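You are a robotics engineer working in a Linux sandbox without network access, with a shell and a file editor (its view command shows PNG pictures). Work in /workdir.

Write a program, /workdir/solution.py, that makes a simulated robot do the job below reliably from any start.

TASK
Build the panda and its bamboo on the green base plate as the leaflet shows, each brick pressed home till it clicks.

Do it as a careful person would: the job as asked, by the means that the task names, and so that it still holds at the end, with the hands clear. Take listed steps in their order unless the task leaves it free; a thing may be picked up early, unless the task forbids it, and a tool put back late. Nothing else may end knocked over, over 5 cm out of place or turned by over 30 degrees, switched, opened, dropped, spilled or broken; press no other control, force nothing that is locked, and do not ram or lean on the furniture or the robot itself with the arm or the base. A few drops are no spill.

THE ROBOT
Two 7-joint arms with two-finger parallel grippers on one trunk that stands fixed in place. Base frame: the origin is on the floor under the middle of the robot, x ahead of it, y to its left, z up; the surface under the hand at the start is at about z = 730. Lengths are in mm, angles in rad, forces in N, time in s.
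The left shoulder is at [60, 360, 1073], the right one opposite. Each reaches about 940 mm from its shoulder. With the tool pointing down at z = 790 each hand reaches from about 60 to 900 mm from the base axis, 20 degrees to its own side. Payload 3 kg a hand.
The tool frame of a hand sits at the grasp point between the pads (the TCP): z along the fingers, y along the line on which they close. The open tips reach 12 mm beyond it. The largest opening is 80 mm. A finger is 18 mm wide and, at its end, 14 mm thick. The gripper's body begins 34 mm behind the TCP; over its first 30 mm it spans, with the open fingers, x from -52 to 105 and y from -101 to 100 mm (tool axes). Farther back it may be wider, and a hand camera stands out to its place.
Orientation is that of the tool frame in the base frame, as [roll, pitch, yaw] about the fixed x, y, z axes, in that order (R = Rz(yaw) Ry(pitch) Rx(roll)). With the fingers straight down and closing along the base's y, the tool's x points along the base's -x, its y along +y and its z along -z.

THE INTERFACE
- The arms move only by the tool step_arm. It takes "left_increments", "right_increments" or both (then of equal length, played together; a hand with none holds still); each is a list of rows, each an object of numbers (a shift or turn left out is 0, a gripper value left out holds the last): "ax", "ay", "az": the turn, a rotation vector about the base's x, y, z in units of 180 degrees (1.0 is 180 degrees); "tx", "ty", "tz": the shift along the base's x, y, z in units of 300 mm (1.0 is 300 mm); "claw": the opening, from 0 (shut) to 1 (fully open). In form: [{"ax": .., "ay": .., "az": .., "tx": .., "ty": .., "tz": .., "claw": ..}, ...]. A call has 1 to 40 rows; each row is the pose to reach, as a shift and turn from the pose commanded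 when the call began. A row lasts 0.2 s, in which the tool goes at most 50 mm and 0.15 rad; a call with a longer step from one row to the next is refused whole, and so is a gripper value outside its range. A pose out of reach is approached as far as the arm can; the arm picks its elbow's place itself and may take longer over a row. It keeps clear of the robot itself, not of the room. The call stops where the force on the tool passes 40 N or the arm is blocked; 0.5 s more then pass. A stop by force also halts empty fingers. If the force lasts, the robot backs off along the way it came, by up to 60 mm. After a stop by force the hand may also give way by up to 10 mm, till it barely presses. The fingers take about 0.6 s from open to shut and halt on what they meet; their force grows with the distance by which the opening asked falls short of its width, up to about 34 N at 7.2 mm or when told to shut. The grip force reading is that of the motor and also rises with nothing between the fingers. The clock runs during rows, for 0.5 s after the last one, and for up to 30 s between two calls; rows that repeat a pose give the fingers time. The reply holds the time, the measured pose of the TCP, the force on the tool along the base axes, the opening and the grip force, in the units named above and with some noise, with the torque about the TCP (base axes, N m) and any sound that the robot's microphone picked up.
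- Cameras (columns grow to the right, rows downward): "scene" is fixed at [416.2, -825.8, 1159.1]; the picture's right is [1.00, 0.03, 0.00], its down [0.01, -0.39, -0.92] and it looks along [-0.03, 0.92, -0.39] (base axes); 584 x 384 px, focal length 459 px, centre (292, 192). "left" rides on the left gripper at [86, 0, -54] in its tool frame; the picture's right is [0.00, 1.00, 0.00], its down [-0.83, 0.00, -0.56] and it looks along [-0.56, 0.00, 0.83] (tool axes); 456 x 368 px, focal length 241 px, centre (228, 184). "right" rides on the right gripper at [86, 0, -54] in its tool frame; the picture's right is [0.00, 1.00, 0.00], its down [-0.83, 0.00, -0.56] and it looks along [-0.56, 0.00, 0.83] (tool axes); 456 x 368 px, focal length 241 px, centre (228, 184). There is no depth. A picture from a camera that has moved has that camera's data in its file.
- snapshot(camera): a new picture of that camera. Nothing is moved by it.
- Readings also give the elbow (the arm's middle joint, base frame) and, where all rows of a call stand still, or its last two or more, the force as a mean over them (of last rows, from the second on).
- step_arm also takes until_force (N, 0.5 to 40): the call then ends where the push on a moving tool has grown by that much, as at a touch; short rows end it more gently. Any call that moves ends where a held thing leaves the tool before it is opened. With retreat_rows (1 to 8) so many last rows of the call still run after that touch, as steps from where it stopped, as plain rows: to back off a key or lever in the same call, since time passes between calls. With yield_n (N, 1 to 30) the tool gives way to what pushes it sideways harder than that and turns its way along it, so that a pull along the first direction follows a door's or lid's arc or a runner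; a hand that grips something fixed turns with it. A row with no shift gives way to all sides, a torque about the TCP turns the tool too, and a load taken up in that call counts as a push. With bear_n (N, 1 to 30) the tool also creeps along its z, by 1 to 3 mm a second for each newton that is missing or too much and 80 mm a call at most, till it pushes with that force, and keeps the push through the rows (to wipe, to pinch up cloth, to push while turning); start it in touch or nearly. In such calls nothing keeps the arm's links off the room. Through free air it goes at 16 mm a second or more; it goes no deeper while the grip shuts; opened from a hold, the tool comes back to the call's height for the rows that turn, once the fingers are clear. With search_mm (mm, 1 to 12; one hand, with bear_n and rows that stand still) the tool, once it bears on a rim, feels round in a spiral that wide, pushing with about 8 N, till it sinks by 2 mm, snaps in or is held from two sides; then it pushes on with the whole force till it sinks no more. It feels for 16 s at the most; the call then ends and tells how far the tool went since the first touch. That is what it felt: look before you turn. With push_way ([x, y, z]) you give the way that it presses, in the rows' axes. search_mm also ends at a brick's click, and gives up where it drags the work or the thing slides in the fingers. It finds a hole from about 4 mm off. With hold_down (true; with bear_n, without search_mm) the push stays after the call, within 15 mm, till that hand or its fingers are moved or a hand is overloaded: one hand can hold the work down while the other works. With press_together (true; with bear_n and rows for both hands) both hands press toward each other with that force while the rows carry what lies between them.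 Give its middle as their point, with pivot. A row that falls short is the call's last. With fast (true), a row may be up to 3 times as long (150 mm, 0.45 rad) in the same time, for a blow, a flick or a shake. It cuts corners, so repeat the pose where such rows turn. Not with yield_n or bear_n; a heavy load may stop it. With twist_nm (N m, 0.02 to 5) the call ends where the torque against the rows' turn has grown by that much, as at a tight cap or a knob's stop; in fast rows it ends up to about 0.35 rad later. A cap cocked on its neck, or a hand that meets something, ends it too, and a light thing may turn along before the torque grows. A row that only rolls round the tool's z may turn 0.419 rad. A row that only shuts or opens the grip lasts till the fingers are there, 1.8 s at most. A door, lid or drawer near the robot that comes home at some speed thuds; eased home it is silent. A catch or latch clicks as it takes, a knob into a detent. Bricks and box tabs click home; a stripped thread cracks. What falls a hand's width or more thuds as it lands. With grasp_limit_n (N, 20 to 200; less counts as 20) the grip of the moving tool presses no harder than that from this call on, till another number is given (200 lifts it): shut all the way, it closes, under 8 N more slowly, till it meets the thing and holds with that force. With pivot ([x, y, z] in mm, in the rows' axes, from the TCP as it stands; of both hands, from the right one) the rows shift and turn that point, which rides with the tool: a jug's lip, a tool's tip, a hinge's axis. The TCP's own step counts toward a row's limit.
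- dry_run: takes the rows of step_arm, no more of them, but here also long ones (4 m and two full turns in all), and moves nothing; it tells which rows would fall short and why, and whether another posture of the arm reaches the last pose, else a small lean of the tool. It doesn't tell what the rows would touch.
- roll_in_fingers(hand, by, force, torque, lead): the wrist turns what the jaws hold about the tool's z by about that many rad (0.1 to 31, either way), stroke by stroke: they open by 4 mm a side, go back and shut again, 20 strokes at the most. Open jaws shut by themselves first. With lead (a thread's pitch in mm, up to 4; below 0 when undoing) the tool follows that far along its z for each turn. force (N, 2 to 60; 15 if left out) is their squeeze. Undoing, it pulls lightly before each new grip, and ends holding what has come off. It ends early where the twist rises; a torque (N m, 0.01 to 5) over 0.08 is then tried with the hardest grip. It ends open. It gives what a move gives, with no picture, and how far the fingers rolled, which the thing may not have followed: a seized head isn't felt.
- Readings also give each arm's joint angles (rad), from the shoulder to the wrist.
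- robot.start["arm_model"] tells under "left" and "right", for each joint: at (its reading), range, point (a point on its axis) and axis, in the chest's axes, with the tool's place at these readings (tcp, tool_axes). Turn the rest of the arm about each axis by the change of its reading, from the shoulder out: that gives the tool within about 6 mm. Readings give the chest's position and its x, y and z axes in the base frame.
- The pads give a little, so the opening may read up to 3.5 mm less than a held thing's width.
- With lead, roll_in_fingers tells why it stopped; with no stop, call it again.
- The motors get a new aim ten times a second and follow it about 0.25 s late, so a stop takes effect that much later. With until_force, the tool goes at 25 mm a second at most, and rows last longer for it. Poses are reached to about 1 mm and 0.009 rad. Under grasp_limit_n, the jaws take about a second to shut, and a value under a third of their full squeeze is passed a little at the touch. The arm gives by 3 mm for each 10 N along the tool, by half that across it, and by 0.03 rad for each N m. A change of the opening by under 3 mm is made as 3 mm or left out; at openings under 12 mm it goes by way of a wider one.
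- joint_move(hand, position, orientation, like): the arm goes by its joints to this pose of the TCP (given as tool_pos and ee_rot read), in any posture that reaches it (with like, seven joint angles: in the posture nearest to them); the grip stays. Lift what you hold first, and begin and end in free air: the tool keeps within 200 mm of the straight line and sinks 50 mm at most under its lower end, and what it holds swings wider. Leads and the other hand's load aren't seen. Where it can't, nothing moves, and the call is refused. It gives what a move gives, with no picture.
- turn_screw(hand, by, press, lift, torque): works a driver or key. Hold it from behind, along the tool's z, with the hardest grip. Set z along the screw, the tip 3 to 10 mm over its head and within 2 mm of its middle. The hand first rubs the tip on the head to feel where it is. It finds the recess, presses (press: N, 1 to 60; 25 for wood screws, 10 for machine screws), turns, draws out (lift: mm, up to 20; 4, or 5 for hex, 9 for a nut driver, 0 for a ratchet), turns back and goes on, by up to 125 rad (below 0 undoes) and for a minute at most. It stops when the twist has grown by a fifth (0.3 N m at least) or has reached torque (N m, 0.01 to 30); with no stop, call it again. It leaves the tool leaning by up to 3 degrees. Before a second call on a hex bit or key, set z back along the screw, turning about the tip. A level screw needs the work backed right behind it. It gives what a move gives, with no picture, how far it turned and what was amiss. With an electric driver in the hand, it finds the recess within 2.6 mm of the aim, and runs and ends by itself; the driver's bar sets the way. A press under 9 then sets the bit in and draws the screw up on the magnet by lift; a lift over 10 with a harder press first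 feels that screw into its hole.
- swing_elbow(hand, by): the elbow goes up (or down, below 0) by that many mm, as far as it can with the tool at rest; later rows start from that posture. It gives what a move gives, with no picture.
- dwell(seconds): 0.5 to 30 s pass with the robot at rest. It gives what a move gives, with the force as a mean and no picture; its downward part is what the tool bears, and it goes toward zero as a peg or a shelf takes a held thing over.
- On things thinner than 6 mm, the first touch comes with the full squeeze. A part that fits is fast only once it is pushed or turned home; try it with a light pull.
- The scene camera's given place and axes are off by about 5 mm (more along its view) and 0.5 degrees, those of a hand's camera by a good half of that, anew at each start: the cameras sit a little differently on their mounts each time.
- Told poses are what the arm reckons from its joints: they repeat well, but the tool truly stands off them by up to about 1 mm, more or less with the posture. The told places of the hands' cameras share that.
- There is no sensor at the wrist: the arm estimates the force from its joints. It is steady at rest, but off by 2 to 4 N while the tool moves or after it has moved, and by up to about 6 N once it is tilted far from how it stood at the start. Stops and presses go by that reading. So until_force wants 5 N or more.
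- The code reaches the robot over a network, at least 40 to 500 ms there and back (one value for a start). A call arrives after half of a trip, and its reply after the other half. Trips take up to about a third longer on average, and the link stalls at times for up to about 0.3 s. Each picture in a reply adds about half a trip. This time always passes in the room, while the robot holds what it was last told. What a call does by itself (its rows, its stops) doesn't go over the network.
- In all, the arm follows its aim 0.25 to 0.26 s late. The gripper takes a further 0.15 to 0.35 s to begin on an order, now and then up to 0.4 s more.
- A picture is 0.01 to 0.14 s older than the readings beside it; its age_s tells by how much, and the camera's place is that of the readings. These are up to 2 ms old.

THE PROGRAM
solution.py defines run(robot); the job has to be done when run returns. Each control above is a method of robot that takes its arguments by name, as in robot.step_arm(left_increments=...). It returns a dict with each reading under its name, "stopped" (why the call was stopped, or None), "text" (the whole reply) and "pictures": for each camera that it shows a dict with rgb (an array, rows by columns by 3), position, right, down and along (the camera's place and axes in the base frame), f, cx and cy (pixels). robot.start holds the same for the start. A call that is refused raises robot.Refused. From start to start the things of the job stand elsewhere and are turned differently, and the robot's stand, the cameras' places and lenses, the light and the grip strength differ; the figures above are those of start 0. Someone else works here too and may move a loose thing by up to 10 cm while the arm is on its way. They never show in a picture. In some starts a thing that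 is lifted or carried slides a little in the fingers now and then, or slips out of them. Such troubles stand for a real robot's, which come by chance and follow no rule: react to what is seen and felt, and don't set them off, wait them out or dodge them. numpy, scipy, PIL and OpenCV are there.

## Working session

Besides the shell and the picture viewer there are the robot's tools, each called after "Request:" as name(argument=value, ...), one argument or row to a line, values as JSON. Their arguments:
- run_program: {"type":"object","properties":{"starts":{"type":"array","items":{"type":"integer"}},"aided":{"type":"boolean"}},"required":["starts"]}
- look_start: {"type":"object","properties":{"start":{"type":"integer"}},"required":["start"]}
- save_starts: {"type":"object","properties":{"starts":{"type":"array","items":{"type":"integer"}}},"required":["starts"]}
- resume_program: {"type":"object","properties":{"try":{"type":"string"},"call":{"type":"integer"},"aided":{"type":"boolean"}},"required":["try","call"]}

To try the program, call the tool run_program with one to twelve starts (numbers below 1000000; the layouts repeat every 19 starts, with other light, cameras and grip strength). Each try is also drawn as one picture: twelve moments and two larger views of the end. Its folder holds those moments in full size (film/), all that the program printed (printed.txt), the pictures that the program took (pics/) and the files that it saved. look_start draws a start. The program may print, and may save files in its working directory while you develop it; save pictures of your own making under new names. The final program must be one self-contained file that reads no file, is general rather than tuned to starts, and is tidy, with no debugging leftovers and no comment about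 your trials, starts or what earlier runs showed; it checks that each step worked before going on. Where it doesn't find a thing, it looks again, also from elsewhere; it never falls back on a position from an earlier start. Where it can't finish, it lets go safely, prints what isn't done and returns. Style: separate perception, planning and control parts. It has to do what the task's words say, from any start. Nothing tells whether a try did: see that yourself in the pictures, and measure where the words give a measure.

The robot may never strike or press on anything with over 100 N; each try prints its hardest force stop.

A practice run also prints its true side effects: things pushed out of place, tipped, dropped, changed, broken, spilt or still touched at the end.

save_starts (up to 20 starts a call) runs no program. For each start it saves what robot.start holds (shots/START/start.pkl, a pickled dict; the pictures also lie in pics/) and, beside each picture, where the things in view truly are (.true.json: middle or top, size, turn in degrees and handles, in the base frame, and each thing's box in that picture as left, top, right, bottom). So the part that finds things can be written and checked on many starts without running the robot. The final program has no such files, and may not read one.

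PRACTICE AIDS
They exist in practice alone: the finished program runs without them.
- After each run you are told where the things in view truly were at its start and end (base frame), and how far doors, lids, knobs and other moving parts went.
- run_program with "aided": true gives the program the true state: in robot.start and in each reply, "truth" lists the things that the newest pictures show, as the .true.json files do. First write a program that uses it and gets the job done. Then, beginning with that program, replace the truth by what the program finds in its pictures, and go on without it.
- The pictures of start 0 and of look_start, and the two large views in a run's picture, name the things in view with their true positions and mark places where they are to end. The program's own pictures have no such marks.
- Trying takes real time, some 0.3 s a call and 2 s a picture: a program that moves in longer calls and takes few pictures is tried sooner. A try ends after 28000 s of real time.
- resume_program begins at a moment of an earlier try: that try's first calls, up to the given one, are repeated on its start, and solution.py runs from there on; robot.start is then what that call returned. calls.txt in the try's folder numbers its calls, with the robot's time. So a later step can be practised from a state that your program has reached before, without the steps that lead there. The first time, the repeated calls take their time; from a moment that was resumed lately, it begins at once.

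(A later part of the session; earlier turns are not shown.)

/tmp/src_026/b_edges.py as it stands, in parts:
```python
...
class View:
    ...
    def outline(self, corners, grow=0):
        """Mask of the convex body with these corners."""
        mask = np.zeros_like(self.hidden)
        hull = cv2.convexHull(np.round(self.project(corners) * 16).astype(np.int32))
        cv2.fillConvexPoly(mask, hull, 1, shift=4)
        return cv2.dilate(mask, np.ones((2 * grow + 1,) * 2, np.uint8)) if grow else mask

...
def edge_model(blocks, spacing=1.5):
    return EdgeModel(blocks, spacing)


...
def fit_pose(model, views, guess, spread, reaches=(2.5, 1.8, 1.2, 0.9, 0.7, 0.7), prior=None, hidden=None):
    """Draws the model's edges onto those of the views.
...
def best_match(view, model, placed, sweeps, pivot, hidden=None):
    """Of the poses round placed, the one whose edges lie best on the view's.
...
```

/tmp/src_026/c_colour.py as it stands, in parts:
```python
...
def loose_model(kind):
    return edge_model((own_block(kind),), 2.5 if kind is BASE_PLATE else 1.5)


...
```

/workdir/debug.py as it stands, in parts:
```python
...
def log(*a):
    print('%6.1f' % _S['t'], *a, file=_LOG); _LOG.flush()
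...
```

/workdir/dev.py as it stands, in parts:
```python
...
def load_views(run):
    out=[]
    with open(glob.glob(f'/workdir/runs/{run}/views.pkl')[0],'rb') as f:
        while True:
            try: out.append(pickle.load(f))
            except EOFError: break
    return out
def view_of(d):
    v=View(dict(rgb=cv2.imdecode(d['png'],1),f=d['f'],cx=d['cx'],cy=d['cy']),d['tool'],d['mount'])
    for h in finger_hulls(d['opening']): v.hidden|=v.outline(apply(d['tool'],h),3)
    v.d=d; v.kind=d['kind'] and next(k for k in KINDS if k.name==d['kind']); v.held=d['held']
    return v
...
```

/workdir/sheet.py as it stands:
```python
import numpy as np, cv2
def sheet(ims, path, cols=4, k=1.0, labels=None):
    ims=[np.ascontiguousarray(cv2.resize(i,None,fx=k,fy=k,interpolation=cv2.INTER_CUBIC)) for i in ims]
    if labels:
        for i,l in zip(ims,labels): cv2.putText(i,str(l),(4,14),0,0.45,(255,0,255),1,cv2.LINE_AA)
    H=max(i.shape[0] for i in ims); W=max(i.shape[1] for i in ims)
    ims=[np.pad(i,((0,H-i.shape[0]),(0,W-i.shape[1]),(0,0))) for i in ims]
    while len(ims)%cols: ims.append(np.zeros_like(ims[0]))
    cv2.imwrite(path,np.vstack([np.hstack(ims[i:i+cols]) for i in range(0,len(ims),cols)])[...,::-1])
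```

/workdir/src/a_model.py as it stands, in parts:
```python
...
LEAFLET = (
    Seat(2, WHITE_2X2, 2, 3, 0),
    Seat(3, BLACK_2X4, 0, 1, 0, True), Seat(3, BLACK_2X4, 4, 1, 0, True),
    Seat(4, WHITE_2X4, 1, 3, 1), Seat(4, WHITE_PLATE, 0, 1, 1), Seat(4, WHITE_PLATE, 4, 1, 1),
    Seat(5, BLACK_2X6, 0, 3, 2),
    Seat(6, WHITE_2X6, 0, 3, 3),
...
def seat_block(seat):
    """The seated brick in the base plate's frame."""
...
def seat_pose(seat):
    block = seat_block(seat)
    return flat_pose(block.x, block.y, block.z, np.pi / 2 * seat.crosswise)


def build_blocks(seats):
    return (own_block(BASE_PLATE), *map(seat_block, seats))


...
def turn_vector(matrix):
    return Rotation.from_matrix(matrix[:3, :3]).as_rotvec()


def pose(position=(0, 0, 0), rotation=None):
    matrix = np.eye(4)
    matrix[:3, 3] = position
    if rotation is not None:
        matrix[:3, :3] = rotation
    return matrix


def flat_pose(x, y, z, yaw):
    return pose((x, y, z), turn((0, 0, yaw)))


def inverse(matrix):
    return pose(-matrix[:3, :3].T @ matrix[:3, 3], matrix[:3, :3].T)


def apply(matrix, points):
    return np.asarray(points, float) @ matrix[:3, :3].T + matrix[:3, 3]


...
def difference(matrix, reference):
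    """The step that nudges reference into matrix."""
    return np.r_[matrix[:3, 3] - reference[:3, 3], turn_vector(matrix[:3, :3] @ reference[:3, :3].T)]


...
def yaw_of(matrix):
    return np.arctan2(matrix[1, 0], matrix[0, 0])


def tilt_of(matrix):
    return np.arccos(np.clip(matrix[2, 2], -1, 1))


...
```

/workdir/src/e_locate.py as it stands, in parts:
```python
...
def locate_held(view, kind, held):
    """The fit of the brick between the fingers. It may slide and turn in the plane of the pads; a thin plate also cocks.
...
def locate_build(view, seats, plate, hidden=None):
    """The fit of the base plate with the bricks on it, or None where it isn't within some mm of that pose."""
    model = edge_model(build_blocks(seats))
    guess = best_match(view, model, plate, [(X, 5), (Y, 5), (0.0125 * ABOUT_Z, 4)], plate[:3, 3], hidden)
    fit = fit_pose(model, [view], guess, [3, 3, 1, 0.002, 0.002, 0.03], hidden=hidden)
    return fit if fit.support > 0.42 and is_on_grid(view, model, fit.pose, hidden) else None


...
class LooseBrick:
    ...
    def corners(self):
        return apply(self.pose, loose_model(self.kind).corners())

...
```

```bash
cd /workdir && cat al.py && python3 al.py 028 030 032; cat st
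```

```text
import sys,glob,re,numpy as np
R=[]
for d in sorted(sum((glob.glob(f'runs/{r}*') for r in sys.argv[1:]),[])):
    pre=None
    for l in open(d+'/log.txt'):
        w=l.split()
        if '== seat' in l: seat=int(w[3]); n=0
        if len(w)>2 and w[1]=='move': arm=w[2]; n=0
        m=re.search(r'rel \[([^]]*)\] \[([^]]*)\]',l)
        if not m: continue
        v=[float(x) for x in (m[1]+' '+m[2]).split()]
        if w[1]=='lower_onto' or (w[1]=='feel' and w[2]=='7'): pre=v
        elif w[1]=='feel' and w[2] not in('35','8','5') and pre:
            R.append((d[5:],seat,arm,n,pre,v)); n+=1; pre=None
print(len(R))
def show(name,sel):
    S=[r for r in R if sel(r)]
    if not S: return
    ok=np.array([r[5][2]<3.5 for r in S]); P=np.array([r[5][:2] for r in S]); Q=np.array([r[4][:2] for r in S])
    print(f'{name:22} n {len(S):3} ok {ok.mean():.2f} pre {Q.mean(0).round(2)} post-ok {P[ok].mean(0).round(2) if ok.any() else 0} sd {P[ok].std(0).round(2) if ok.any() else 0}')
for a in('left','right'):
    show(a+' first',lambda r:r[2]==a and r[3]==0)
    for k in (1,2,3,4): show(a+f' try{k}',lambda r:r[2]==a and r[3]==k)
for s in range(19): show(f'seat {s}',lambda r:r[1]==s and r[3]==0)
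for lo in np.arange(-1,1,.25): show(f'pre x {lo}',lambda r:r[3]==0 and lo<=r[4][0]<lo+.25)
for lo in np.arange(-1,1,.25): show(f'pre y {lo}',lambda r:r[3]==0 and lo<=r[4][1]<lo+.25)
882
left first             n 475 ok 0.79 pre [0.04 0.04] post-ok [ 0.06 -0.  ] sd [0.5  0.34]
left try1              n  80 ok 0.53 pre [-0.96  0.01] post-ok [-0.6  -0.09] sd [0.56 0.36]
left try2              n  36 ok 0.36 pre [0.9 0. ] post-ok [ 0.67 -0.18] sd [0.44 0.33]
left try3              n  15 ok 0.27 pre [-0.    0.91] post-ok [0.  0.6] sd [0.24 0.34]
left try4              n  12 ok 0.33 pre [-0.1  -1.04] post-ok [ 0.18 -0.57] sd [0.77 0.33]
right first            n 201 ok 0.82 pre [-0.04  0.01] post-ok [-0.03 -0.02] sd [0.48 0.35]
right try1             n  23 ok 0.39 pre [-1.06 -0.03] post-ok [-0.71  0.19] sd [0.49 0.53]
right try2             n  12 ok 0.33 pre [ 0.98 -0.15] post-ok [ 0.58 -0.38] sd [0.33 0.22]
right try3             n   7 ok 0.14 pre [-0.09  0.97] post-ok [-1.   0.8] sd [0. 0.]
right try4             n   4 ok 0.25 pre [ 0.05 -1.3 ] post-ok [ 0.  -0.5] sd [0. 0.]
seat 0                 n  36 ok 0.81 pre [ 0.01 -0.05] post-ok [ 0.1  -0.05] sd [0.39 0.34]
seat 1                 n  36 ok 0.97 pre [-0.05  0.02] post-ok [-0.08  0.01] sd [0.68 0.31]
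seat 2                 n  36 ok 0.81 pre [-0.12  0.01] post-ok [-0.18  0.12] sd [0.55 0.38]
seat 3                 n  36 ok 0.86 pre [-0.03  0.07] post-ok [-0.17 -0.11] sd [0.41 0.39]
seat 4                 n  37 ok 0.78 pre [0.36 0.01] post-ok [0.28 0.12] sd [0.56 0.35]
seat 5                 n  36 ok 0.78 pre [0.27 0.11] post-ok [ 0.21 -0.08] sd [0.51 0.39]
seat 6                 n  36 ok 0.86 pre [-0.01 -0.03] post-ok [0.09 0.01] sd [0.47 0.27]
seat 7                 n  36 ok 0.89 pre [ 0.09 -0.09] post-ok [-0.  0.] sd [0.37 0.37]
seat 8                 n  36 ok 0.72 pre [-0.07  0.07] post-ok [-0.15 -0.02] sd [0.38 0.25]
seat 9                 n  36 ok 0.92 pre [ 0.42 -0.06] post-ok [ 0.36 -0.03] sd [0.41 0.3 ]
seat 10                n  35 ok 0.80 pre [-0.38  0.03] post-ok [-0.35  0.  ] sd [0.37 0.34]
seat 11                n  35 ok 0.86 pre [0.3  0.05] post-ok [0.22 0.02] sd [0.47 0.3 ]
seat 12                n  35 ok 0.83 pre [-0.23  0.02] post-ok [-0.21 -0.12] sd [0.37 0.26]
seat 13                n  35 ok 0.83 pre [-0.03  0.01] post-ok [-0.01  0.06] sd [0.35 0.38]
seat 14                n  37 ok 0.68 pre [-0.07  0.11] post-ok [-0.14 -0.11] sd [0.3  0.37]
seat 15                n  38 ok 0.58 pre [-0.11  0.17] post-ok [0.09 0.15] sd [0.62 0.4 ]
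seat 16                n  33 ok 0.73 pre [-0.03  0.11] post-ok [ 0.23 -0.05] sd [0.34 0.33]
seat 17                n  34 ok 0.71 pre [-0.1   0.01] post-ok [0.15 0.07] sd [0.43 0.25]
seat 18                n  33 ok 0.73 pre [0.05 0.02] post-ok [ 0.29 -0.1 ] sd [0.41 0.28]
pre x -1.0             n  36 ok 0.83 pre [-0.88  0.03] post-ok [-0.69  0.12] sd [0.31 0.37]
pre x -0.75            n  55 ok 0.71 pre [-0.63  0.05] post-ok [-0.47 -0.01] sd [0.35 0.32]
pre x -0.5             n  95 ok 0.77 pre [-0.41  0.03] post-ok [-0.25 -0.02] sd [0.37 0.32]
pre x -0.25            n  94 ok 0.79 pre [-0.15  0.  ] post-ok [-0.09  0.02] sd [0.34 0.36]
pre x 0.0              n 170 ok 0.84 pre [0.1  0.08] post-ok [ 0.07 -0.  ] sd [0.36 0.33]
pre x 0.25             n  89 ok 0.79 pre [ 0.34 -0.01] post-ok [ 0.29 -0.03] sd [0.33 0.38]
pre x 0.5              n  92 ok 0.84 pre [0.58 0.02] post-ok [ 0.41 -0.02] sd [0.3  0.32]
pre x 0.75             n  22 ok 0.86 pre [ 0.85 -0.05] post-ok [ 0.85 -0.06] sd [0.38 0.32]
pre y -1.0             n   7 ok 0.57 pre [-0.06 -0.84] post-ok [ 0.05 -0.25] sd [0.38 0.18]
pre y -0.75            n  23 ok 0.78 pre [ 0.23 -0.63] post-ok [ 0.36 -0.31] sd [0.55 0.27]
pre y -0.5             n 130 ok 0.78 pre [ 0.03 -0.39] post-ok [ 0.05 -0.19] sd [0.49 0.31]
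pre y -0.25            n 123 ok 0.80 pre [ 0.01 -0.15] post-ok [ 0.03 -0.09] sd [0.48 0.26]
pre y 0.0              n 193 ok 0.83 pre [-0.03  0.09] post-ok [0.02 0.  ] sd [0.5  0.32]
pre y 0.25             n 100 ok 0.81 pre [0.04 0.34] post-ok [0.01 0.13] sd [0.47 0.29]
pre y 0.5              n  86 ok 0.81 pre [0.05 0.56] post-ok [0.02 0.3 ] sd [0.48 0.29]
pre y 0.75             n   8 ok 0.38 pre [-0.05  0.85] post-ok [-0.07  0.23] sd [0.52 0.09]
#!/usr/bin/env python3
# st RUN: one line for each seat
import sys,glob,re
for d in sorted(glob.glob(f'/workdir/runs/{sys.argv[1]}*')):
    print(d.split('/')[-1]); out=None; t0=0
    for l in open(d+'/log.txt'):
        l=re.sub(r'\s+',' ',l).replace('[ ','[').replace('. ',' ').replace('.]',']').replace(' ]',']')
        w=l.split()
        if '== seat' in l:
            if out and (len(sys.argv)>2 or not re.fullmatch(r'.{5,8}( [LR]-reloc down)? [LR]( slid\([^)]*\))?( p\([^)]*\)( r\S+)* HANGF)?( CLICK)? p\([^)]*\)( r\S+)*( HANGT p\([^)]*\))?( CLICK)?( r\S+)?( k\S+)?',out)): print(out,'%ds'%(float(w[0])-t0))
            t0=float(w[0]); out=f'{w[3]:>2} {w[4][0].upper()}{w[5]}{"p"*(w[6]=="plate")}'
        elif out is None: continue
        elif w[1]=='move': out+=' '+w[2][0].upper()+('' if 'direct' in l else '-reloc')
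        elif w[1]=='feel':
            m=re.search(r'rel \[(\S+) (\S+) (\S+)\]',l)
            if w[2]=='35': out+=' r'+m[3] if m else ' r?'
            elif not m and float(w[2])>26: out+=' tip'
            elif m and w[2] not in('7','5'): out+=' p(%s %s %s)'%m.groups()
            elif m and w[3]=='touch' and w[2]=='7': out+=' met'+m[3]
            elif w[2]=='5' and 'w 0.0' not in l and 'w 0 ' not in l: out+=' down'
        elif w[1]=='HEARD': out+=' '+' '.join(w[2:]).upper()
        elif 'TRUE-held' in l:
            m=re.search(r'held (\S+) \[(\S+) (\S+) (\S+)',l); out+=' T%s(%s %s %s)'%m.groups()
        elif len(w)>2 and w[2]=='held':
            m=re.search(r'held (\S+) \[(\S+) (\S+) (\S+) (\S+) (\S+)',l)
            if abs(float(m[2]))>.5 or abs(float(m[4]))>1.3 or abs(float(m[6]))>9: out+=' slid(%s %s %s)'%(m[2],m[4],m[6])
        elif 'SETBACK' in l: out+=' !'+' '.join(w[2:])[4:28]
        elif 'EXAMINE' in l: out+=' EX'+w[2][0]
        elif 'HANGS' in l: out+=' HANG'+w[3][0]
        elif 'tipheight' in l: out+='[%s]%s'%(w[3],w[2])
        elif w[1]=='knead': out+=' k'
        elif 'SHUTIN' in l: out+=' SHUTIN'
        elif 'NONE' in l: out+=' NONE'
        elif 'SEARCH' in l: out+=' SEARCH'
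    print(out)
```

```bash
cd /workdir && nproc && cat > loc.py <<'EOF'
# collects press attempts with their views; computes local fits
from dev import *
import sys,re,copy as cp
from multiprocessing import Pool
def attempts(run):
    out=[];pre=None;vb=None
    for l in open(f'runs/{run}/log.txt'):
        w=l.split()
        if '== seat' in l: seat=int(w[3]); n=0
        if len(w)>2 and w[1]=='move': n=0
        if len(w)>2 and w[2]=='build' and w[1][0]=='#': vb=int(w[1][1:])
        m=re.search(r'rel \[([^]]*)\] \[([^]]*)\]',l)
        if not m: continue
        v=[float(x) for x in (m[1]+' '+m[2]).split()]
        if w[1]=='lower_onto' or (w[1]=='feel' and w[2]=='7'): pre=v
        elif w[1]=='feel' and w[2] not in('35','8','5') and pre:
            out.append(dict(run=run,seat=seat,n=n,pre=pre,post=v,view=vb)); n+=1; pre=None
    return out
def work(run):
    V=load_views(run); res=[]
    for a in attempts(run):
        v=view_of(V[a['view']]); d=v.d
        if v.kind is None: continue
        hf=locate_held(v,v.kind,v.held); held=inverse(v.tool)@hf.pose
        hid=v.hidden|v.outline(apply(hf.pose,loose_model(v.kind).corners()),grow=3)
        seats=LEAFLET[:d['seats']]; f=locate_build(v,seats,d['plate'],hid)
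        if f is None: continue
        sp=seat_pose(LEAFLET[a['seat']]); m=edge_model(build_blocks(seats)); R=flat_pose(0,0,0,yaw_of(v.tool))[:3,:3]
        a['side']=d['side']; a['zfit']=f.pose[2,3]-d['level']; a['sup']=f.support; a['hsup']=hf.support; a['held']=held; a['opening']=d['opening']
        a['seatz']=(f.pose@sp)[2,3]-d['level']-sp[2,3]; a['lean']=np.pi-tilt_of(v.tool)
        a['camside']=(inverse(f.pose)@v.tool)[:2,0]
        b=seat_block(LEAFLET[a['seat']])
        dist=np.linalg.norm(np.maximum(np.abs(m.points-sp[:3,3])-(b.columns*8,b.rows*8,0),0),axis=1)
        for rad in (15,30):
            lm=cp.copy(m); lm.weight=m.weight*np.exp(-0.5*(dist/rad)**2)+1e-6; lm.points=apply(inverse(pose(sp[:3,3])),m.points)
            lm.low,lm.high,lm.studs=m.low-sp[:3,3],m.high-sp[:3,3],m.studs-sp[:3,3]
            g=f.pose@pose(sp[:3,3])
            for name,sz in (('z',0.05),('f',1.0)):
                lf=fit_pose(lm,[v],g,[2,2,sz,0.002,0.002,0.02],hidden=hid)
                dd=difference(lf.pose,g); a[f'{name}{rad}']=np.r_[R.T@dd[:3],dd[5]*1e3,lf.support]
        res.append(a)
    return res
if __name__=='__main__':
    runs=[d.split('/')[1] for r in sys.argv[1:] for d in sorted(glob.glob(f'runs/{r}*'))]
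    with Pool(4) as p: R=sum(p.map(work,runs,1),[])
    pickle.dump(R,open('/tmp/loc.pkl','wb')); print(len(R))
EOF
time OMP_NUM_THREADS=1 python3 loc.py 028 030 032
```

```text
2
882
real	3m33.262s
user	6m41.118s
sys	0m13.228s
```

```bash
cd /workdir && cat > loc2.py <<'EOF'
import pickle,numpy as np
from scipy.optimize import minimize
from scipy.stats import norm
np.set_printoptions(precision=2,suppress=True,linewidth=170)
R=[r for r in pickle.load(open('/tmp/loc.pkl','rb')) if not(r['run']=='032_start53' and r['seat']==15) and r['seat'] not in(4,5,9,10,11,12)]
ok=np.array([r['post'][2]<3.5 for r in R]); P=np.array([r['pre'][:2] for r in R]); print(len(R),ok.mean())
def nll(q,F):
    e=P-np.stack([F[0]@q[4:4+F[0].shape[1]],F[1]@q[4+F[0].shape[1]:]],1)
    p=1
    for i in (0,1): p=p*(norm.cdf((q[i]-e[:,i])/abs(q[2+i]))-norm.cdf((-q[i]-e[:,i])/abs(q[2+i])))
    p=np.clip(p*.97,1e-3,1-1e-3)
    return -(np.log(np.where(ok,p,1-p))).sum()
def fit(name,fx,fy):
    F=[np.array([[1.0,*f(r)] for r in R]) for f in (fx,fy)]
    q=np.r_[1,1,.6,.6,np.zeros(F[0].shape[1]+F[1].shape[1])]
    s=minimize(nll,q,args=(F,),method='Powell'); print(f'{name:20} nll {s.fun:.1f}',s.x)
none=lambda r:[]
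fit('base',none,none)
for k in('z15','f15','z30','f30'):
    A=np.array([r[k] for r in R]); print(k,'mean',A.mean(0),'sd',A.std(0))
    fit(k,lambda r:[np.clip(r[k][0],-1.5,1.5)],lambda r:[np.clip(r[k][1],-1.5,1.5)])
fit('zfit',lambda r:[r['seatz']],none)
fit('heldy',lambda r:[r['held'][0,3]/5],lambda r:[r['held'][1,3]])
fit('black',lambda r:[r['seat'] in(1,2,6,14,15)],none)
fit('left',lambda r:[r['side']=='left'],lambda r:[r['side']=='left'])
fit('lean',lambda r:[r['lean']],none)
fit('layer',lambda r:[[0,0,0,1,1,1,2,3,4,4,4,4,4,5,6,6,0,1,2][r['seat']]/6],lambda r:[[0,0,0,1,1,1,2,3,4,4,4,4,4,5,6,6,0,1,2][r['seat']]/6])
fit('post',lambda r:[r['pre'][0]-r['post'][0]],lambda r:[r['pre'][1]-r['post'][1]])
for s in range(19):
    S=[r for r in R if r['seat']==s and r['n']==0]
    if S: print(s,np.mean([r['z15'] for r in S],0),np.std([r['z15'] for r in S],0),'zfit',np.mean([r['seatz'] for r in S]).round(2),np.std([r['seatz'] for r in S]).round(2))
EOF
python3 loc2.py
```

```text
602 0.6893687707641196
base                 nll 313.9 [ 1.14  0.91  0.37  0.55 -0.01  0.03]
z15 mean [-0.03 -0.04  0.    0.1   0.68] sd [0.16 0.13 0.   2.34 0.08]
z15                  nll 311.4 [ 1.14  0.94  0.37  0.56 -0.01  0.47  0.07  1.05]
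f15 mean [ 0.01 -0.06  0.07  0.15  0.69] sd [0.27 0.13 0.27 2.34 0.08]
f15                  nll 312.6 [ 1.14  0.93  0.37  0.56 -0.02  0.02  0.07  0.88]
z30 mean [-0.02 -0.03  0.   -0.32  0.69] sd [0.11 0.12 0.   1.97 0.07]
z30                  nll 311.0 [ 1.15  0.92  0.34  0.56 -0.01  0.66  0.06  1.05]
f30 mean [ 0.01 -0.04  0.07 -0.36  0.7 ] sd [0.17 0.12 0.19 1.92 0.07]
f30                  nll 311.4 [ 1.14  0.93  0.38  0.55 -0.02 -0.02  0.07  1.14]
zfit                 nll 310.3 [ 1.15  0.91  0.38  0.54 -0.03 -0.38  0.03]
heldy                nll 311.4 [ 1.13  0.91  0.37  0.54 -0.05  0.33  0.04 -0.1 ]
black                nll 312.7 [ 1.15  0.9   0.39  0.54  0.08 -0.17  0.03]
left                 nll 310.0 [ 1.14  0.89  0.4   0.51 -0.08  0.14 -0.1   0.25]
lean                 nll 312.9 [ 1.14  0.91  0.39  0.54 -0.06  0.84  0.03]
layer                nll 311.9 [ 1.14  0.94  0.38  0.56  0.02 -0.09  0.16 -0.33]
post                 nll 280.8 [ 1.1   0.75  0.37  0.37 -0.01  0.24  0.06  0.86]
0 [ 0.03  0.01  0.   -0.02  0.74] [0.05 0.04 0.   0.81 0.04] zfit 0.1 0.23
1 [-0.01 -0.01 -0.    0.85  0.73] [0.07 0.02 0.   1.67 0.06] zfit -0.0 0.21
2 [-0.06  0.01  0.    0.52  0.71] [0.05 0.03 0.   1.05 0.05] zfit 0.04 0.2
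3 [-0.03 -0.04  0.    0.26  0.61] [0.08 0.04 0.   1.19 0.06] zfit 0.0 0.23
6 [-0.03 -0.07  0.    0.98  0.68] [0.08 0.11 0.   1.9  0.06] zfit -0.06 0.29
7 [-0.06 -0.01  0.   -0.39  0.62] [0.11 0.14 0.   2.33 0.08] zfit -0.03 0.31
8 [-0.02 -0.03  0.    0.02  0.7 ] [0.09 0.05 0.   1.7  0.08] zfit 0.11 0.23
13 [-0.15 -0.05 -0.    0.88  0.68] [0.19 0.16 0.   3.94 0.06] zfit 0.1 0.35
14 [-0.06 -0.03 -0.   -0.4   0.72] [0.16 0.06 0.   2.87 0.06] zfit 0.2 0.3
15 [-0.08 -0.17  0.    1.19  0.69] [0.22 0.29 0.   3.12 0.11] zfit 0.04 0.53
16 [ 0.06 -0.02 -0.   -0.56  0.69] [0.12 0.03 0.   2.   0.06] zfit -0.08 0.39
17 [ 0.05 -0.05 -0.   -0.74  0.66] [0.06 0.05 0.   1.82 0.05] zfit -0.14 0.36
18 [ 0.01 -0.03  0.    0.01  0.68] [0.09 0.08 0.   3.41 0.07] zfit -0.29 0.44
```

```bash
cd /workdir && cat > lat.py <<'EOF'
from dev import *
import sys,re
rows=[]
for dname in sorted(sum((glob.glob(f'runs/{r}*') for r in sys.argv[1:]),[])):
    run=dname.split('/')[1]; V=load_views(run); pre=None; cur=None; vb=None;F0=None
    for l in open(dname+'/log.txt'):
        w=l.split()
        if '== seat' in l: seat=int(w[3])
        if len(w)>2 and w[2]=='build' and w[1][0]=='#': vb=int(w[1][1:])
        m=re.search(r'rel \[([^]]*)\] \[([^]]*)\]',l)
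        if not m: continue
        v=np.array([float(x) for x in (m[1]+' '+m[2]).split()])
        F=re.search(r'(?:F|lower_onto|press_held) \[([^]]*)\]',l); F=np.array([float(x) for x in F[1].split()])
        if w[1]=='lower_onto' or (w[1]=='feel' and w[2]=='7'): pre=v; F0=F
        elif w[1]=='feel' and w[2] not in('35','8','5') and pre is not None:
            d=V[vb]; sh=np.array([60,360*(1 if d['side']=='left' else -1)]); o=d['tool'][:2,3]-sh; r=np.linalg.norm(o); o/=r; B=np.array([o,[-o[1],o[0]]]); H=flat_pose(0,0,0,yaw_of(d['tool']))[:2,:2]
            cur=dict(run=run,seat=seat,side=d['side'],r=r,z=d['tool'][2,3],h=v[2],F1=np.r_[B@(F-F0)[:2],F[2]-F0[2]],d1=B@H@(v-pre)[:2],pre=pre,F0=F0,B=B,H=H,rock=False); pre=None
        elif w[1]=='feel' and w[2]=='35' and cur: cur['rock']=True
        elif w[1]=='press_held' and cur:
            cur['F2']=np.r_[cur['B']@(F-cur['F0'])[:2],F[2]-cur['F0'][2]]; cur['d2']=cur['B']@cur['H']@(v-cur['pre'])[:2]; rows.append(cur); cur=None
pickle.dump(rows,open('/tmp/lat.pkl','wb'))
for name,sel in (('jam',lambda c:c['h']>3.6),('in',lambda c:c['h']<1.3)):
  for seats in((0,1,2,3,16,17),(6,7,8,18),(9,10,11,12),(13,14,15)):
    for lo,hi in((0,460),(460,560),(560,900)):
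        S=[c for c in rows if sel(c) and c['seat'] in seats and lo<=c['r']<hi and not c['rock'] and not(c['run']=='032_start53' and c['seat']==15)]
        if S: print(name,seats[0],lo,'n',len(S),*[f"{k} {np.mean([c[k] for c in S],0).round(1)}±{np.std([c[k] for c in S],0).round(1)}" for k in('F1','d1','F2','d2')])
EOF
python3 lat.py 030 032
```

```text
jam 0 0 n 13 F1 [-0.5  0.5  0.6]±[1.  1.  1.1] d1 [0.2 0.1]±[0.2 0.3] F2 [-3.2 -0.6 13.7]±[1.1 1.  2.6] d2 [0.4 0.1]±[0.3 0.2]
jam 0 460 n 21 F1 [-0.3  0.1  0.5]±[0.9 0.6 0.7] d1 [ 0.3 -0. ]±[0.3 0.4] F2 [-3.3 -0.2 12.2]±[1.3 1.4 2.5] d2 [0.6 0. ]±[0.3 0.3]
jam 0 560 n 13 F1 [-0.1  0.3  0.7]±[0.7 0.8 0.7] d1 [ 0.6 -0. ]±[0.4 0.4] F2 [-2.9  0.1  9.2]±[1.9 1.4 2. ] d2 [0.8 0. ]±[0.4 0.4]
jam 6 0 n 6 F1 [-0.  -1.   1.6]±[0.6 0.9 1.5] d1 [-0.1  0.2]±[0.4 0.3] F2 [-3.3 -1.5 13.9]±[1.9 0.9 2.6] d2 [0.2 0.2]±[0.4 0.3]
jam 6 460 n 5 F1 [0.1 0.1 0.9]±[0.5 0.7 0.4] d1 [0.1 0. ]±[0.4 0.1] F2 [-2.8  0.6 11.3]±[2.4 1.2 4.4] d2 [ 0.6 -0. ]±[0.7 0.3]
jam 6 560 n 10 F1 [ 0.2 -0.3  0.2]±[1.4 0.9 1. ] d1 [0.5 0.3]±[0.3 0.3] F2 [-2.5 -0.1  9.8]±[1.9 1.  0.9] d2 [0.8 0.4]±[0.5 0.4]
jam 9 0 n 1 F1 [-1.4  1.3  0.7]±[0. 0. 0.] d1 [0.6 0.1]±[0. 0.] F2 [-9.4  0.2 24.5]±[0. 0. 0.] d2 [1.  0.4]±[0. 0.]
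jam 9 460 n 4 F1 [-0.6 -1.6  0.6]±[1.  1.  1.1] d1 [0.2 0.3]±[0.1 0.4] F2 [-2.8 -1.4  9.7]±[2.2 1.2 4.9] d2 [0.7 0.4]±[0.2 0.6]
jam 9 560 n 12 F1 [-0.   0.   0.8]±[0.4 0.7 0.7] d1 [0.3 0. ]±[0.4 0.3] F2 [-1.9 -0.2  8.4]±[1.  1.  2.4] d2 [ 0.5 -0. ]±[0.5 0.3]
jam 13 0 n 8 F1 [-0.1  0.   1.5]±[1.2 0.8 1. ] d1 [0.6 0.1]±[0.5 0.2] F2 [-3.3 -0.1 14.5]±[2.8 0.9 5.8] d2 [ 1.1 -0.1]±[0.7 0.2]
jam 13 460 n 10 F1 [0.3 0.1 0.7]±[0.9 1.  1. ] d1 [0.3 0.1]±[0.3 0.4] F2 [-3.5 -0.2 13.5]±[1.5 1.3 3. ] d2 [0.6 0. ]±[0.3 0.4]
jam 13 560 n 13 F1 [-0.   0.2  0.7]±[1.2 0.7 1.3] d1 [ 0.3 -0.1]±[0.3 0.4] F2 [-3.4  0.  10.5]±[1.6 0.8 2.6] d2 [ 0.6 -0.2]±[0.4 0.3]
in 0 0 n 19 F1 [-0.2  0.   2.5]±[1.4 1.  5.4] d1 [0.1 0.1]±[0.4 0.4] F2 [-0.4 -0.   3.9]±[1.5 0.8 3.5] d2 [-0.1  0.1]±[0.4 0.2]
in 0 460 n 52 F1 [-0.6  0.2  1.7]±[1.3 1.  3.5] d1 [0. 0.]±[0.3 0.4] F2 [0.  0.1 2. ]±[1.5 1.2 1.4] d2 [-0.1  0. ]±[0.4 0.4]
in 0 560 n 54 F1 [-0.9 -0.1  3.7]±[1.8 1.1 7.1] d1 [0. 0.]±[0.4 0.3] F2 [-0.  -0.   2.5]±[1.7 1.3 1.4] d2 [-0.1  0. ]±[0.5 0.4]
in 6 0 n 14 F1 [-0.6  0.1  2.9]±[0.9 0.6 6.2] d1 [-0.  0.]±[0.3 0.2] F2 [ 0. -0.  3.]±[1.7 0.8 2. ] d2 [-0.1  0.1]±[0.2 0.3]
in 6 460 n 23 F1 [-0.2  0.1  2. ]±[0.9 1.1 4.7] d1 [0.  0.1]±[0.3 0.3] F2 [-0.4  0.2  2.9]±[1.5 1.2 1.8] d2 [-0.   0.1]±[0.4 0.3]
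in 6 560 n 26 F1 [-0.8 -0.2  3.3]±[1.6 1.2 7.1] d1 [0.1 0.1]±[0.5 0.4] F2 [-0.7 -0.1  2.8]±[1.4 1.4 1.5] d2 [0.1 0.1]±[0.5 0.4]
in 9 0 n 17 F1 [-0.1  0.2  2.3]±[0.9 1.1 2.9] d1 [-0.   0.1]±[0.3 0.4] F2 [-0.6  0.3  3.8]±[1.9 1.4 2.7] d2 [-0.1  0.1]±[0.3 0.4]
in 9 460 n 30 F1 [-0.4  0.2  1. ]±[1.2 1.3 0.8] d1 [-0.1 -0.1]±[0.4 0.3] F2 [-0.1  0.1  2.4]±[1.7 1.  1.4] d2 [-0.2  0. ]±[0.5 0.3]
in 9 560 n 40 F1 [-0.2  0.1  2.2]±[1.2 0.9 4.2] d1 [-0.  0.]±[0.4 0.4] F2 [0.2 0.2 2.8]±[1.7 1.1 1.3] d2 [-0.2  0. ]±[0.5 0.3]
in 13 0 n 10 F1 [0.5 0.1 1.2]±[1.1 1.1 1.4] d1 [0.1 0. ]±[0.4 0.3] F2 [0.8 0.2 2.5]±[1.7 1.3 1.5] d2 [0. 0.]±[0.4 0.3]
in 13 460 n 16 F1 [0.  0.1 1.3]±[0.8 0.9 1.3] d1 [0.1 0.1]±[0.3 0.4] F2 [ 0.3 -0.1  2.8]±[1.3 1.3 1.8] d2 [-0.   0.1]±[0.3 0.4]
in 13 560 n 14 F1 [-0.  -0.5  4.4]±[1.1 1.2 6.6] d1 [0.  0.1]±[0.3 0.3] F2 [ 0.2 -0.9  2.6]±[1.6 1.4 0.7] d2 [-0.2  0.1]±[0.4 0.4]
```

```bash
cd /workdir && cat > lat2.py <<'EOF'
from dev import *
import sys,re
for dname in sorted(sum((glob.glob(f'runs/{r}*') for r in sys.argv[1:]),[])):
    run=dname.split('/')[1]; V=load_views(run); heard=''
    for l in open(dname+'/log.txt'):
        w=l.split()
        if len(w)>2 and w[2] in('build','held') and w[1][0]=='#': vb=int(w[1][1:])
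        if w[1]=='feel' and w[2]=='5': F0=np.array([float(x) for x in re.search(r'F \[([^]]*)\]',l)[1].split()]); heard=''
        if w[1]=='HEARD': heard+=' '.join(w[2:])+' '
        if w[1]=='bear': F=np.array([float(x) for x in re.search(r'\[([^]]*)\]',l)[1].split()]); hb=heard; heard=''
        if w[1]=='knead':
            d=V[vb]; sh=np.array([60,360*(1 if d['side']=='left' else -1)]); o=d['tool'][:2,3]-sh; r=np.linalg.norm(o); o/=r; B=np.array([o,[-o[1],o[0]]])
            v=d['plate'][:2,1]
            print(run[4:],d['side'][0],'seats',d['seats'],'r %.0f'%r,'F0',np.r_[B@F0[:2],F0[2]].round(1),'F',np.r_[B@F[:2],F[2]].round(1),'Fv %.1f'%(v@(F-F0)[:2]),w[2],w[4],w[-1],hb,'|',heard)
EOF
python3 lat2.py 032
```

```text
start24 r seats 0 r 557 F0 [ 0.5  0.4 -0.4] F [-1.5  0.2 18.3] Fv 1.1 18 0.1 0 click  | 
start24 l seats 4 r 505 F0 [-0.6  0.9 -1.1] F [-2.   2.9 19.9] Fv -0.2 18 0.0 0 click  | 
start24 l seats 5 r 466 F0 [ 0.6 -0.1 -0.8] F [-1.7  0.2 20. ] Fv 1.7 18 0.0 0 click  | 
start24 l seats 7 r 459 F0 [-0.1  0.8 -0.5] F [ 0.2  1.  29. ] Fv -0.4 30.0 0.0 0 click  | 
start24 l seats 9 r 475 F0 [0.3 1.6 0.6] F [-2.9 -0.6 20.2] Fv 3.9 18 0.0 0  | 
start24 l seats 10 r 440 F0 [0.5 1.6 0.1] F [-3.3 -1.1 19.6] Fv 4.7 18 0.0 0 click  | 
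start24 r seats 13 r 560 F0 [-0.  -0.4 -0.7] F [ 0.9 -2.  29.8] Fv -1.8 30.0 0.1 0 click  | 
start24 l seats 18 r 428 F0 [-0.3  0.8  0.8] F [-0.2 -1.  18.4] Fv 0.7 18 0.2 21 click  | 
start32 l seats 4 r 525 F0 [-0.8  0.1 -1. ] F [-0.9  0.9 18.8] Fv -0.0 18 0.1 0 click  | 
start32 l seats 5 r 518 F0 [-0.3  0.3 -1.3] F [-2.7 -2.1 18.1] Fv 2.6 18 -0.1 0 click  | 
start32 r seats 7 r 641 F0 [ 0.3 -1.7  1.7] F [-1.9 -0.2 30.3] Fv 2.2 30.0 0.1 0 click  | 
start32 l seats 10 r 484 F0 [ 0.7  0.3 -0.8] F [-5.   1.7 17.9] Fv 5.7 18 -0.3 0 click  | 
start32 r seats 13 r 641 F0 [-0.2 -1.3  1.4] F [-2.7 -2.  32.8] Fv 0.1 30.0 0.3 0 click  | 
start43 r seats 2 r 592 F0 [ 0.5 -0.5  1.1] F [-3.7  0.3 28.4] Fv 3.4 26.4 0.1 0 click  | 
start43 l seats 4 r 504 F0 [ 0.8  0.6 -0.7] F [ 0.4  1.  -0.4] Fv 0.1 18 0.4 0 click  | 
start43 l seats 5 r 461 F0 [-0.4  0.4  1.1] F [-2.3  1.6 21.4] Fv 0.9 18 0.1 0  | 
start43 l seats 7 r 454 F0 [-0.4  1.5  0.8] F [-2.6  2.  31.6] Fv 1.4 30.0 0.1 0 click  | 
start43 l seats 10 r 436 F0 [-1.2  1.5  0.4] F [-1.6  1.6 18.4] Fv 0.2 18 0.0 0  | 
start43 r seats 13 r 558 F0 [ 1.1 -0.7  0.2] F [-1.3 -1.1 32.1] Fv 1.1 30.0 0.2 0 click  | 
start43 l seats 15 r 432 F0 [ 0.7  1.1 -0.1] F [-2.1  2.3 18.2] Fv 1.6 18 0.2 0 click  | 
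start46 l seats 3 r 659 F0 [0.2 1.1 0.7] F [-4.   0.5 27.2] Fv 3.5 26.4 0.2 0  | 
start46 l seats 4 r 671 F0 [-0.3  2.4  0.6] F [-4.4  0.5 20.7] Fv 3.0 18 -0.2 0 click  | 
start46 l seats 5 r 699 F0 [0.7 0.5 1. ] F [-1.8  1.4 20. ] Fv 2.6 18 0.0 0 click  | 
start46 r seats 6 r 381 F0 [ 1.5 -0.9  0. ] F [-1.9  0.4 30.6] Fv 0.0 26.4 0.0 0 click  | 
start46 l seats 11 r 637 F0 [0.1 1.7 0.4] F [-2.3  2.1 19. ] Fv 2.3 18 -0.2 0 click  | 
start46 r seats 13 r 378 F0 [2.3 0.1 0.4] F [-6.1 -0.3 33.9] Fv -3.3 30.0 -0.2 0 click  | 
start46 r seats 15 r 415 F0 [2.  0.6 0.5] F [-3.7 -1.1 20.1] Fv -3.5 18 0.1 0 click, pop  | 
start46 r seats 15 r 415 F0 [-0.2  1.5  0. ] F [-2.4 -1.5 24.2] Fv -3.5 24 -0.2 0 pop, pop  | 
start46 r seats 15 r 415 F0 [-0.7  1.7  2.1] F [ 0.1  1.6 17.1] Fv 0.1 18 -0.2 0  | 
start46 r seats 15 r 415 F0 [ 2.2  0.5 -0.9] F [-5.9  1.  17.4] Fv -2.0 18 0.0 0 click, click, click  | 
start46 r seats 15 r 415 F0 [0.4 0.6 2.3] F [-8.  -1.2 30.9] Fv -4.4 30.0 -0.2 0  | 
start46 l seats 18 r 729 F0 [1.7 1.5 0.1] F [-0.5  1.4 18.6] Fv 1.7 18 -0.4 21  | 
start47 l seats 4 r 605 F0 [-0.9 -0.   0.8] F [-5.7  0.7 22.1] Fv 3.3 18 -0.2 0 click  | 
start47 l seats 5 r 567 F0 [-0.1 -1.4  0.7] F [-3.9 -1.7 20.2] Fv 3.3 18 0.0 0 click  | 
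start47 l seats 6 r 560 F0 [-0.3 -1.8  0.5] F [-6.  -0.6 28.5] Fv 3.7 26.4 0.0 0  | 
start47 l seats 7 r 562 F0 [-1.7 -1.   1.3] F [-2.1  0.5 31.3] Fv -0.6 30.0 0.1 0 click  | 
start47 l seats 9 r 578 F0 [-0.4 -0.2  1.4] F [ 0.7 -0.7 18.3] Fv -0.5 18 -0.2 0  | 
start47 r seats 13 r 422 F0 [-1.  -0.6 -1.2] F [-5.4  1.1 33.2] Fv 3.9 30.0 0.2 0 click  | 
start47 l seats 18 r 533 F0 [-0.9  0.1  2.5] F [-3.6 -1.3 19.3] Fv 3.0 18 -0.0 21 click  | 
start49 r seats 1 r 517 F0 [-0.8  0.4  0.9] F [-2.8 -2.9 27.6] Fv -1.0 26.4 0.0 0 click  | 
start49 l seats 4 r 494 F0 [0.4 1.3 2. ] F [-1.   0.2 18.6] Fv 1.8 18 0.3 0 click  | 
start49 l seats 5 r 451 F0 [-0.7  1.5  0.2] F [-0.4  1.5 17.9] Fv -0.3 18 0.1 0  | 
start49 l seats 7 r 448 F0 [-0.6 -0.1  1. ] F [-2.4  3.4 30.2] Fv -1.1 30.0 0.3 0 click  | 
start50 l seats 3 r 616 F0 [-1.4  1.3 -0.5] F [-2.8  4.1 28.1] Fv 2.4 26.4 0.0 0 click  | 
start50 l seats 4 r 634 F0 [-3.6 -0.9 -1.1] F [-3.4 -0.1 19.7] Fv 0.1 18 0.2 0 click  | 
start50 l seats 5 r 658 F0 [-1.1  0.2  0.7] F [-4.9  1.5 20.4] Fv 4.0 18 0.2 0 click  | 
start50 r seats 7 r 439 F0 [-0.2 -0.5  0.4] F [-1.9 -0.4 31.5] Fv -0.4 30.0 0.0 0 click  | 
start50 l seats 9 r 602 F0 [-1.6  1.6  0.7] F [-0.4  1.3 19.6] Fv -1.2 18 -0.2 0  | 
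start50 l seats 10 r 628 F0 [-0.5  2.4  1. ] F [-2.6  1.3 19.2] Fv 1.4 18 -0.1 0 click  | 
start50 l seats 12 r 634 F0 [-0.8  0.9  1.5] F [-0.2  1.1 18.9] Fv -0.4 18 -0.3 0  | 
start50 r seats 13 r 441 F0 [-0.7 -0.9  0.2] F [-2.8  0.9 32.1] Fv 1.0 30.0 0.2 0 click  | 
start50 r seats 18 r 523 F0 [ 0.1 -1.6  0.8] F [-1.5 -3.2 19.1] Fv -1.9 18 -0.3 21 click  | 
start51 l seats 4 r 523 F0 [-0.1 -0.1  0.7] F [-1.5 -0.8 19.2] Fv 1.5 18 0.2 0 click  | 
start51 l seats 5 r 516 F0 [ 0.  -2.1  0.4] F [-3.  -2.6 17.5] Fv 3.0 18 0.0 0 click  | 
start51 r seats 7 r 641 F0 [ 0.6 -0.3  1.3] F [ 0.8 -0.1 30.2] Fv 0.1 30.0 -0.1 0 click  | 
start51 l seats 12 r 483 F0 [ 1.2 -1.3  1.1] F [-0.3  0.3 17.3] Fv 1.5 18 0.2 0 click  | 
start51 r seats 13 r 640 F0 [0.8 0.7 1.2] F [-2.8 -1.5 33.4] Fv -1.1 30.0 -0.4 0 click  | 
start51 l seats 14 r 489 F0 [ 0.5 -0.   0.4] F [-0.1 -2.  15.8] Fv 0.9 18 0.4 0 click  | 
start52 r seats 0 r 636 F0 [2.5 1.1 0.1] F [-0.4  0.5 18.9] Fv 2.5 18 -0.1 0  | 
start52 l seats 5 r 654 F0 [ 0.6 -0.7  3. ] F [-3.3 -1.7 18.3] Fv 3.5 18 0.0 0 click  | 
start52 r seats 7 r 633 F0 [1.3 0.8 2.8] F [ 0.7 -0.8 29.8] Fv -0.1 30.0 0.2 0 click  | 
start52 l seats 10 r 628 F0 [ 1.2 -0.5  2.8] F [ 0.5 -0.5 18.3] Fv 0.5 18 -0.1 0 click  | 
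start52 r seats 13 r 631 F0 [2.9 1.9 1.9] F [ 1.   0.9 29.9] Fv 1.3 30.0 0.1 0 click  | 
start53 l seats 0 r 435 F0 [ 0.8 -0.1 -0.2] F [1.1 0.1 0.2] Fv -0.3 18 0.3 0 click  | 
start53 l seats 4 r 472 F0 [ 1.2 -0.2  1.3] F [ 1.2  1.5 17.6] Fv -0.5 18 0.1 0 click  | 
start53 l seats 5 r 457 F0 [0.4 0.2 1.3] F [ 1.2  3.4 18.1] Fv -1.4 18 0.2 0 click  | 
start53 l seats 7 r 432 F0 [-1.2 -1.   0.7] F [-0.8  1.3 29.5] Fv -0.9 30.0 0.0 0 click  | 
start53 l seats 9 r 440 F0 [ 1.1 -0.3  1.6] F [-3.   0.1 21. ] Fv 3.8 18 0.7 0  | 
start53 l seats 9 r 440 F0 [0.6 1.7 2. ] F [-2.9 -1.2 17.4] Fv 4.2 18 0.3 0  | 
start53 l seats 9 r 440 F0 [ 0.8 -1.   1.3] F [-4.3 -2.2 19.4] Fv 5.3 18 0.3 0 pop, pop, click  | 
start53 l seats 9 r 440 F0 [0.1 0.1 2.2] F [-2.4  2.3 30.8] Fv 1.7 30.0 -0.2 15  | 
start53 r seats 13 r 543 F0 [0.8 0.3 2.5] F [ 2.5 -1.5 31.6] Fv -2.1 30.0 0.4 0 click  | 
start54 r seats 2 r 632 F0 [0.6 1.4 0.7] F [-4.9  1.7 28.3] Fv 4.2 26.4 0.1 0 click  | 
start54 l seats 3 r 529 F0 [1.3 0.3 1.2] F [-5.3  2.1 27.8] Fv 4.2 26.4 0.0 0 click  | 
start54 l seats 4 r 573 F0 [-0.3  0.8  1.1] F [-2.1 -1.4 21. ] Fv 2.7 18 0.0 0 click  | 
start54 l seats 5 r 536 F0 [-0.5  0.4  0.1] F [ 0.7 -0.2 17.6] Fv -0.7 18 -0.2 0 click  | 
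start54 r seats 7 r 596 F0 [ 1.   0.7 -0.2] F [-1.6  1.  31.1] Fv 2.1 30.0 0.0 0 click  | 
start54 l seats 8 r 529 F0 [-0.3  0.8  0.7] F [-2.3 -0.7 18.1] Fv 2.5 18 0.1 0 click  | 
start54 l seats 11 r 556 F0 [-0.4  0.6  0.6] F [-0.1 -2.5 19.4] Fv 1.9 18 -0.3 0 click  | 
start54 r seats 12 r 626 F0 [2.2 0.8 0.9] F [ 0.5  1.  19.4] Fv 1.3 18 -0.3 0  | 
start54 r seats 13 r 596 F0 [3.  0.5 0. ] F [ 1.7  1.2 32.2] Fv 1.4 30.0 0.2 0 pop, click  | 
start54 r seats 13 r 596 F0 [0.1 0.1 1. ] F [ 0.2  1.1 31.5] Fv 0.6 30.0 0.0 0  | 
start54 r seats 13 r 596 F0 [0.5 2.2 0.2] F [-3.3  0.5 32. ] Fv 1.7 30.0 0.0 0  | 
start54 r seats 13 r 596 F0 [ 1.8  0.9 -0.5] F [ 1.3  1.2 31.3] Fv 0.6 30.0 0.0 0  | 
start54 r seats 13 r 596 F0 [1.3 1.9 1.8] F [-0.3  0.7 30.2] Fv 0.4 30.0 0.0 0  | 
start54 r seats 13 r 596 F0 [0.3 0.5 1.3] F [-2.  -1.2 33.1] Fv 0.6 30.0 0.1 0  | 
start57 l seats 4 r 587 F0 [ 1.5 -0.2  2.4] F [-2.8  0.9 20.1] Fv 3.2 18 -0.0 0 click  | 
start57 l seats 5 r 558 F0 [1.9 0.3 0.9] F [-0.1 -1.5 19.3] Fv 2.6 18 -0.2 0 click  | 
start57 l seats 7 r 545 F0 [ 0.3 -0.7  1.5] F [-0.2  0.4 31. ] Fv -0.1 30.0 0.1 0 click  | 
start57 l seats 9 r 558 F0 [1.1 0.5 1.4] F [-0.3  2.2 20.1] Fv 0.4 18 -0.4 0  | 
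start57 r seats 13 r 582 F0 [ 1.9 -0.6  0.4] F [ 0.  -0.4 30.1] Fv 1.3 30.0 0.2 0 click  | 
```

```bash
cd /workdir && cat > lean.py <<'EOF'
from dev import *
import sys
def lean_of(view, seats, plate, hidden):
    tower=tuple(seat_block(s) for s in seats if s.layer>0 and s.row==3)
    model=edge_model(tower); foot=apply(plate,tower[0][1:4]); top=(*tower[0][1:3],max(b.z+b.height for b in tower))
    sweeps=[(np.r_[0,0,0,0.01*plate[:3,0]],12),(np.r_[0,0,0,0.01*plate[:3,1]],6),(Z,1)]
    guess=best_match(view,model,plate,sweeps,foot,hidden)
    fit=fit_pose(model,[view],guess,[3,3,1,0.02,0.02,0.01],hidden=hidden)
    return apply(inverse(plate)@fit.pose,top)-top, turn_vector(inverse(plate)@fit.pose)*1e3, fit.support, fit
run=sys.argv[1]; V=load_views(run)
for n in eval(sys.argv[2]):
    v=view_of(V[n]); d=v.d; seats=LEAFLET[:d['seats']]
    hid=v.hidden
    if v.kind: hid=hid|v.outline(apply(v.tool@v.held,loose_model(v.kind).corners()),grow=3)
    f=locate_build(v,seats,d['plate'],hid)
    if f is None: print(n,None); continue
    a=lean_of(v,seats,f.pose,hid)
    h2=hid|v.outline(np.concatenate([apply(a[3].pose,edge_model(build_blocks(seats)).corners(i+1)) for i,s in enumerate(seats) if s.layer>0 and s.row==3]),grow=2)
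    f2=fit_pose(edge_model(build_blocks(seats)),[v],f.pose,[3,3,1,.002,.002,.03],hidden=h2)
    b=lean_of(v,seats,f2.pose,hid)
    print(n,d['by'],len(seats),'%.2f'%f.support,a[0],a[1].round(0),'%.2f'%a[2],'| %.2f'%f2.support,f2.count,b[0],'%.2f'%b[2])
EOF
python3 lean.py 032_start53 "[38,41,43,46,48,51,54,56,59,62,65,68,71,74]+list(range(77,150,7))"
```

```text
38 check_held 9 0.66 [ 0.05 -0.06  0.08] [4. 3. 0.] 0.67 | 0.71 835 [ 0.01 -0.02  0.17] 0.67
41 check_held 10 0.66 [-0.69 -0.13 -0.78] [  7. -14.  -1.] 0.67 | 0.69 1887 [-0.79 -0.11 -0.83] 0.67
43 check_held 11 0.64 [ 0.   -0.01 -0.04] [ 1. -9.  1.] 0.62 | 0.71 545 [0.08 0.14 0.26] 0.62
46 check_held 12 0.65 [ 0.27 -0.16  0.48] [ 8. -0. -1.] 0.71 | 0.66 1892 [ 0.32 -0.01  0.63] 0.70
48 check_held 13 0.62 [ 0.06  0.08 -0.13] [0. 3. 2.] 0.70 | 0.61 788 [ 0.08  0.12 -0.08] 0.71
51 check_held 14 0.66 [ 0.   -0.07 -0.07] [ 1.  0. -1.] 0.78 | 0.53 966 [-0.06 -0.14  0.03] 0.78
54 check_held 14 0.66 [ 0.02 -0.06 -0.06] [ 2.  2. -1.] 0.78 | 0.53 971 [-0.08  0.01  0.04] 0.78
56 check_held 15 0.64 [-0.07 -0.11  0.34] [ 3. -5. -1.] 0.65 | 0.66 1842 [0.02 0.14 0.5 ] 0.65
59 check_held 15 0.59 [ 0.09 -1.61  0.39] [17. -1. -4.] 0.66 | 0.66 1856 [ 0.05 -1.51  0.45] 0.66
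62 check_held 15 0.58 [ 0.16 -1.95  0.68] [19. -3. -3.] 0.66 | 0.65 1848 [ 0.15 -1.83  0.73] 0.66
65 check_held 15 0.56 [ 0.17 -3.15  0.96] [31. -3. -3.] 0.68 | 0.63 1868 [ 0.17 -3.09  1.05] 0.68
68 check_held 15 0.54 [-0.05 -5.33  0.99] [50. -4. -2.] 0.65 | 0.63 1875 [-0.06 -5.23  1.08] 0.65
71 check_held 15 0.55 [ 0.21 -5.11  1.24] [48. -3. -3.] 0.66 | 0.62 1856 [ 0.21 -5.    1.3 ] 0.65
74 check_held 15 0.56 [ 0.14 -5.41  1.07] [51. -3. -4.] 0.66 | 0.63 1838 [ 0.1  -5.34  1.13] 0.66
77 approach 15 0.69 [ 2.45 -8.01  0.7 ] [69. 19.  1.] 0.49 | 0.71 1103 [ 2.35 -7.87  0.63] 0.49
84 check_held 15 0.54 [-0.   -5.78  1.25] [53. -4. -1.] 0.65 | 0.62 1832 [-0.02 -5.63  1.27] 0.65
91 check_held 15 0.55 [ 0.33 -8.37  1.52] [76. -1. -6.] 0.68 | 0.64 1856 [ 0.28 -8.26  1.57] 0.68
98 is_engaged 15 0.52 [ -0.02 -12.51   1.53] [114.  -4.  -2.] 0.66 | 0.62 1838 [ -0.05 -12.43   1.56] 0.66
105 is_engaged 15 0.53 [ 0.13 -7.58  1.32] [69. -3. -2.] 0.65 | 0.62 1819 [ 0.1  -7.49  1.37] 0.65
112 check_held 15 0.54 [ 0.13 -7.69  1.41] [71. -4. -3.] 0.65 | 0.63 1805 [ 0.03 -7.54  1.44] 0.65
119 check_held 15 0.54 [  0.11 -11.94   1.55] [107.  -4.  -3.] 0.69 | 0.63 1834 [  0.14 -11.89   1.59] 0.68
126 check_held 15 0.55 [ 0.06 -7.8   1.08] [69. -3. -5.] 0.68 | 0.64 1832 [ 0.09 -7.64  1.16] 0.68
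133 is_engaged 15 0.54 [-0.04 -7.31  1.3 ] [64. -4. -2.] 0.64 | 0.63 1816 [-0.03 -7.17  1.34] 0.65
140 check_held 15 0.52 [ 0.1  -8.45  1.02] [74. -3. -1.] 0.65 | 0.60 1787 [ 0.07 -8.39  1.08] 0.65Traceback (most recent call last):
  File "/workdir/lean.py", line 12, in <module>
    v=view_of(V[n]); d=v.d; seats=LEAFLET[:d['seats']]
              ~^^^
IndexError: list index out of range
```

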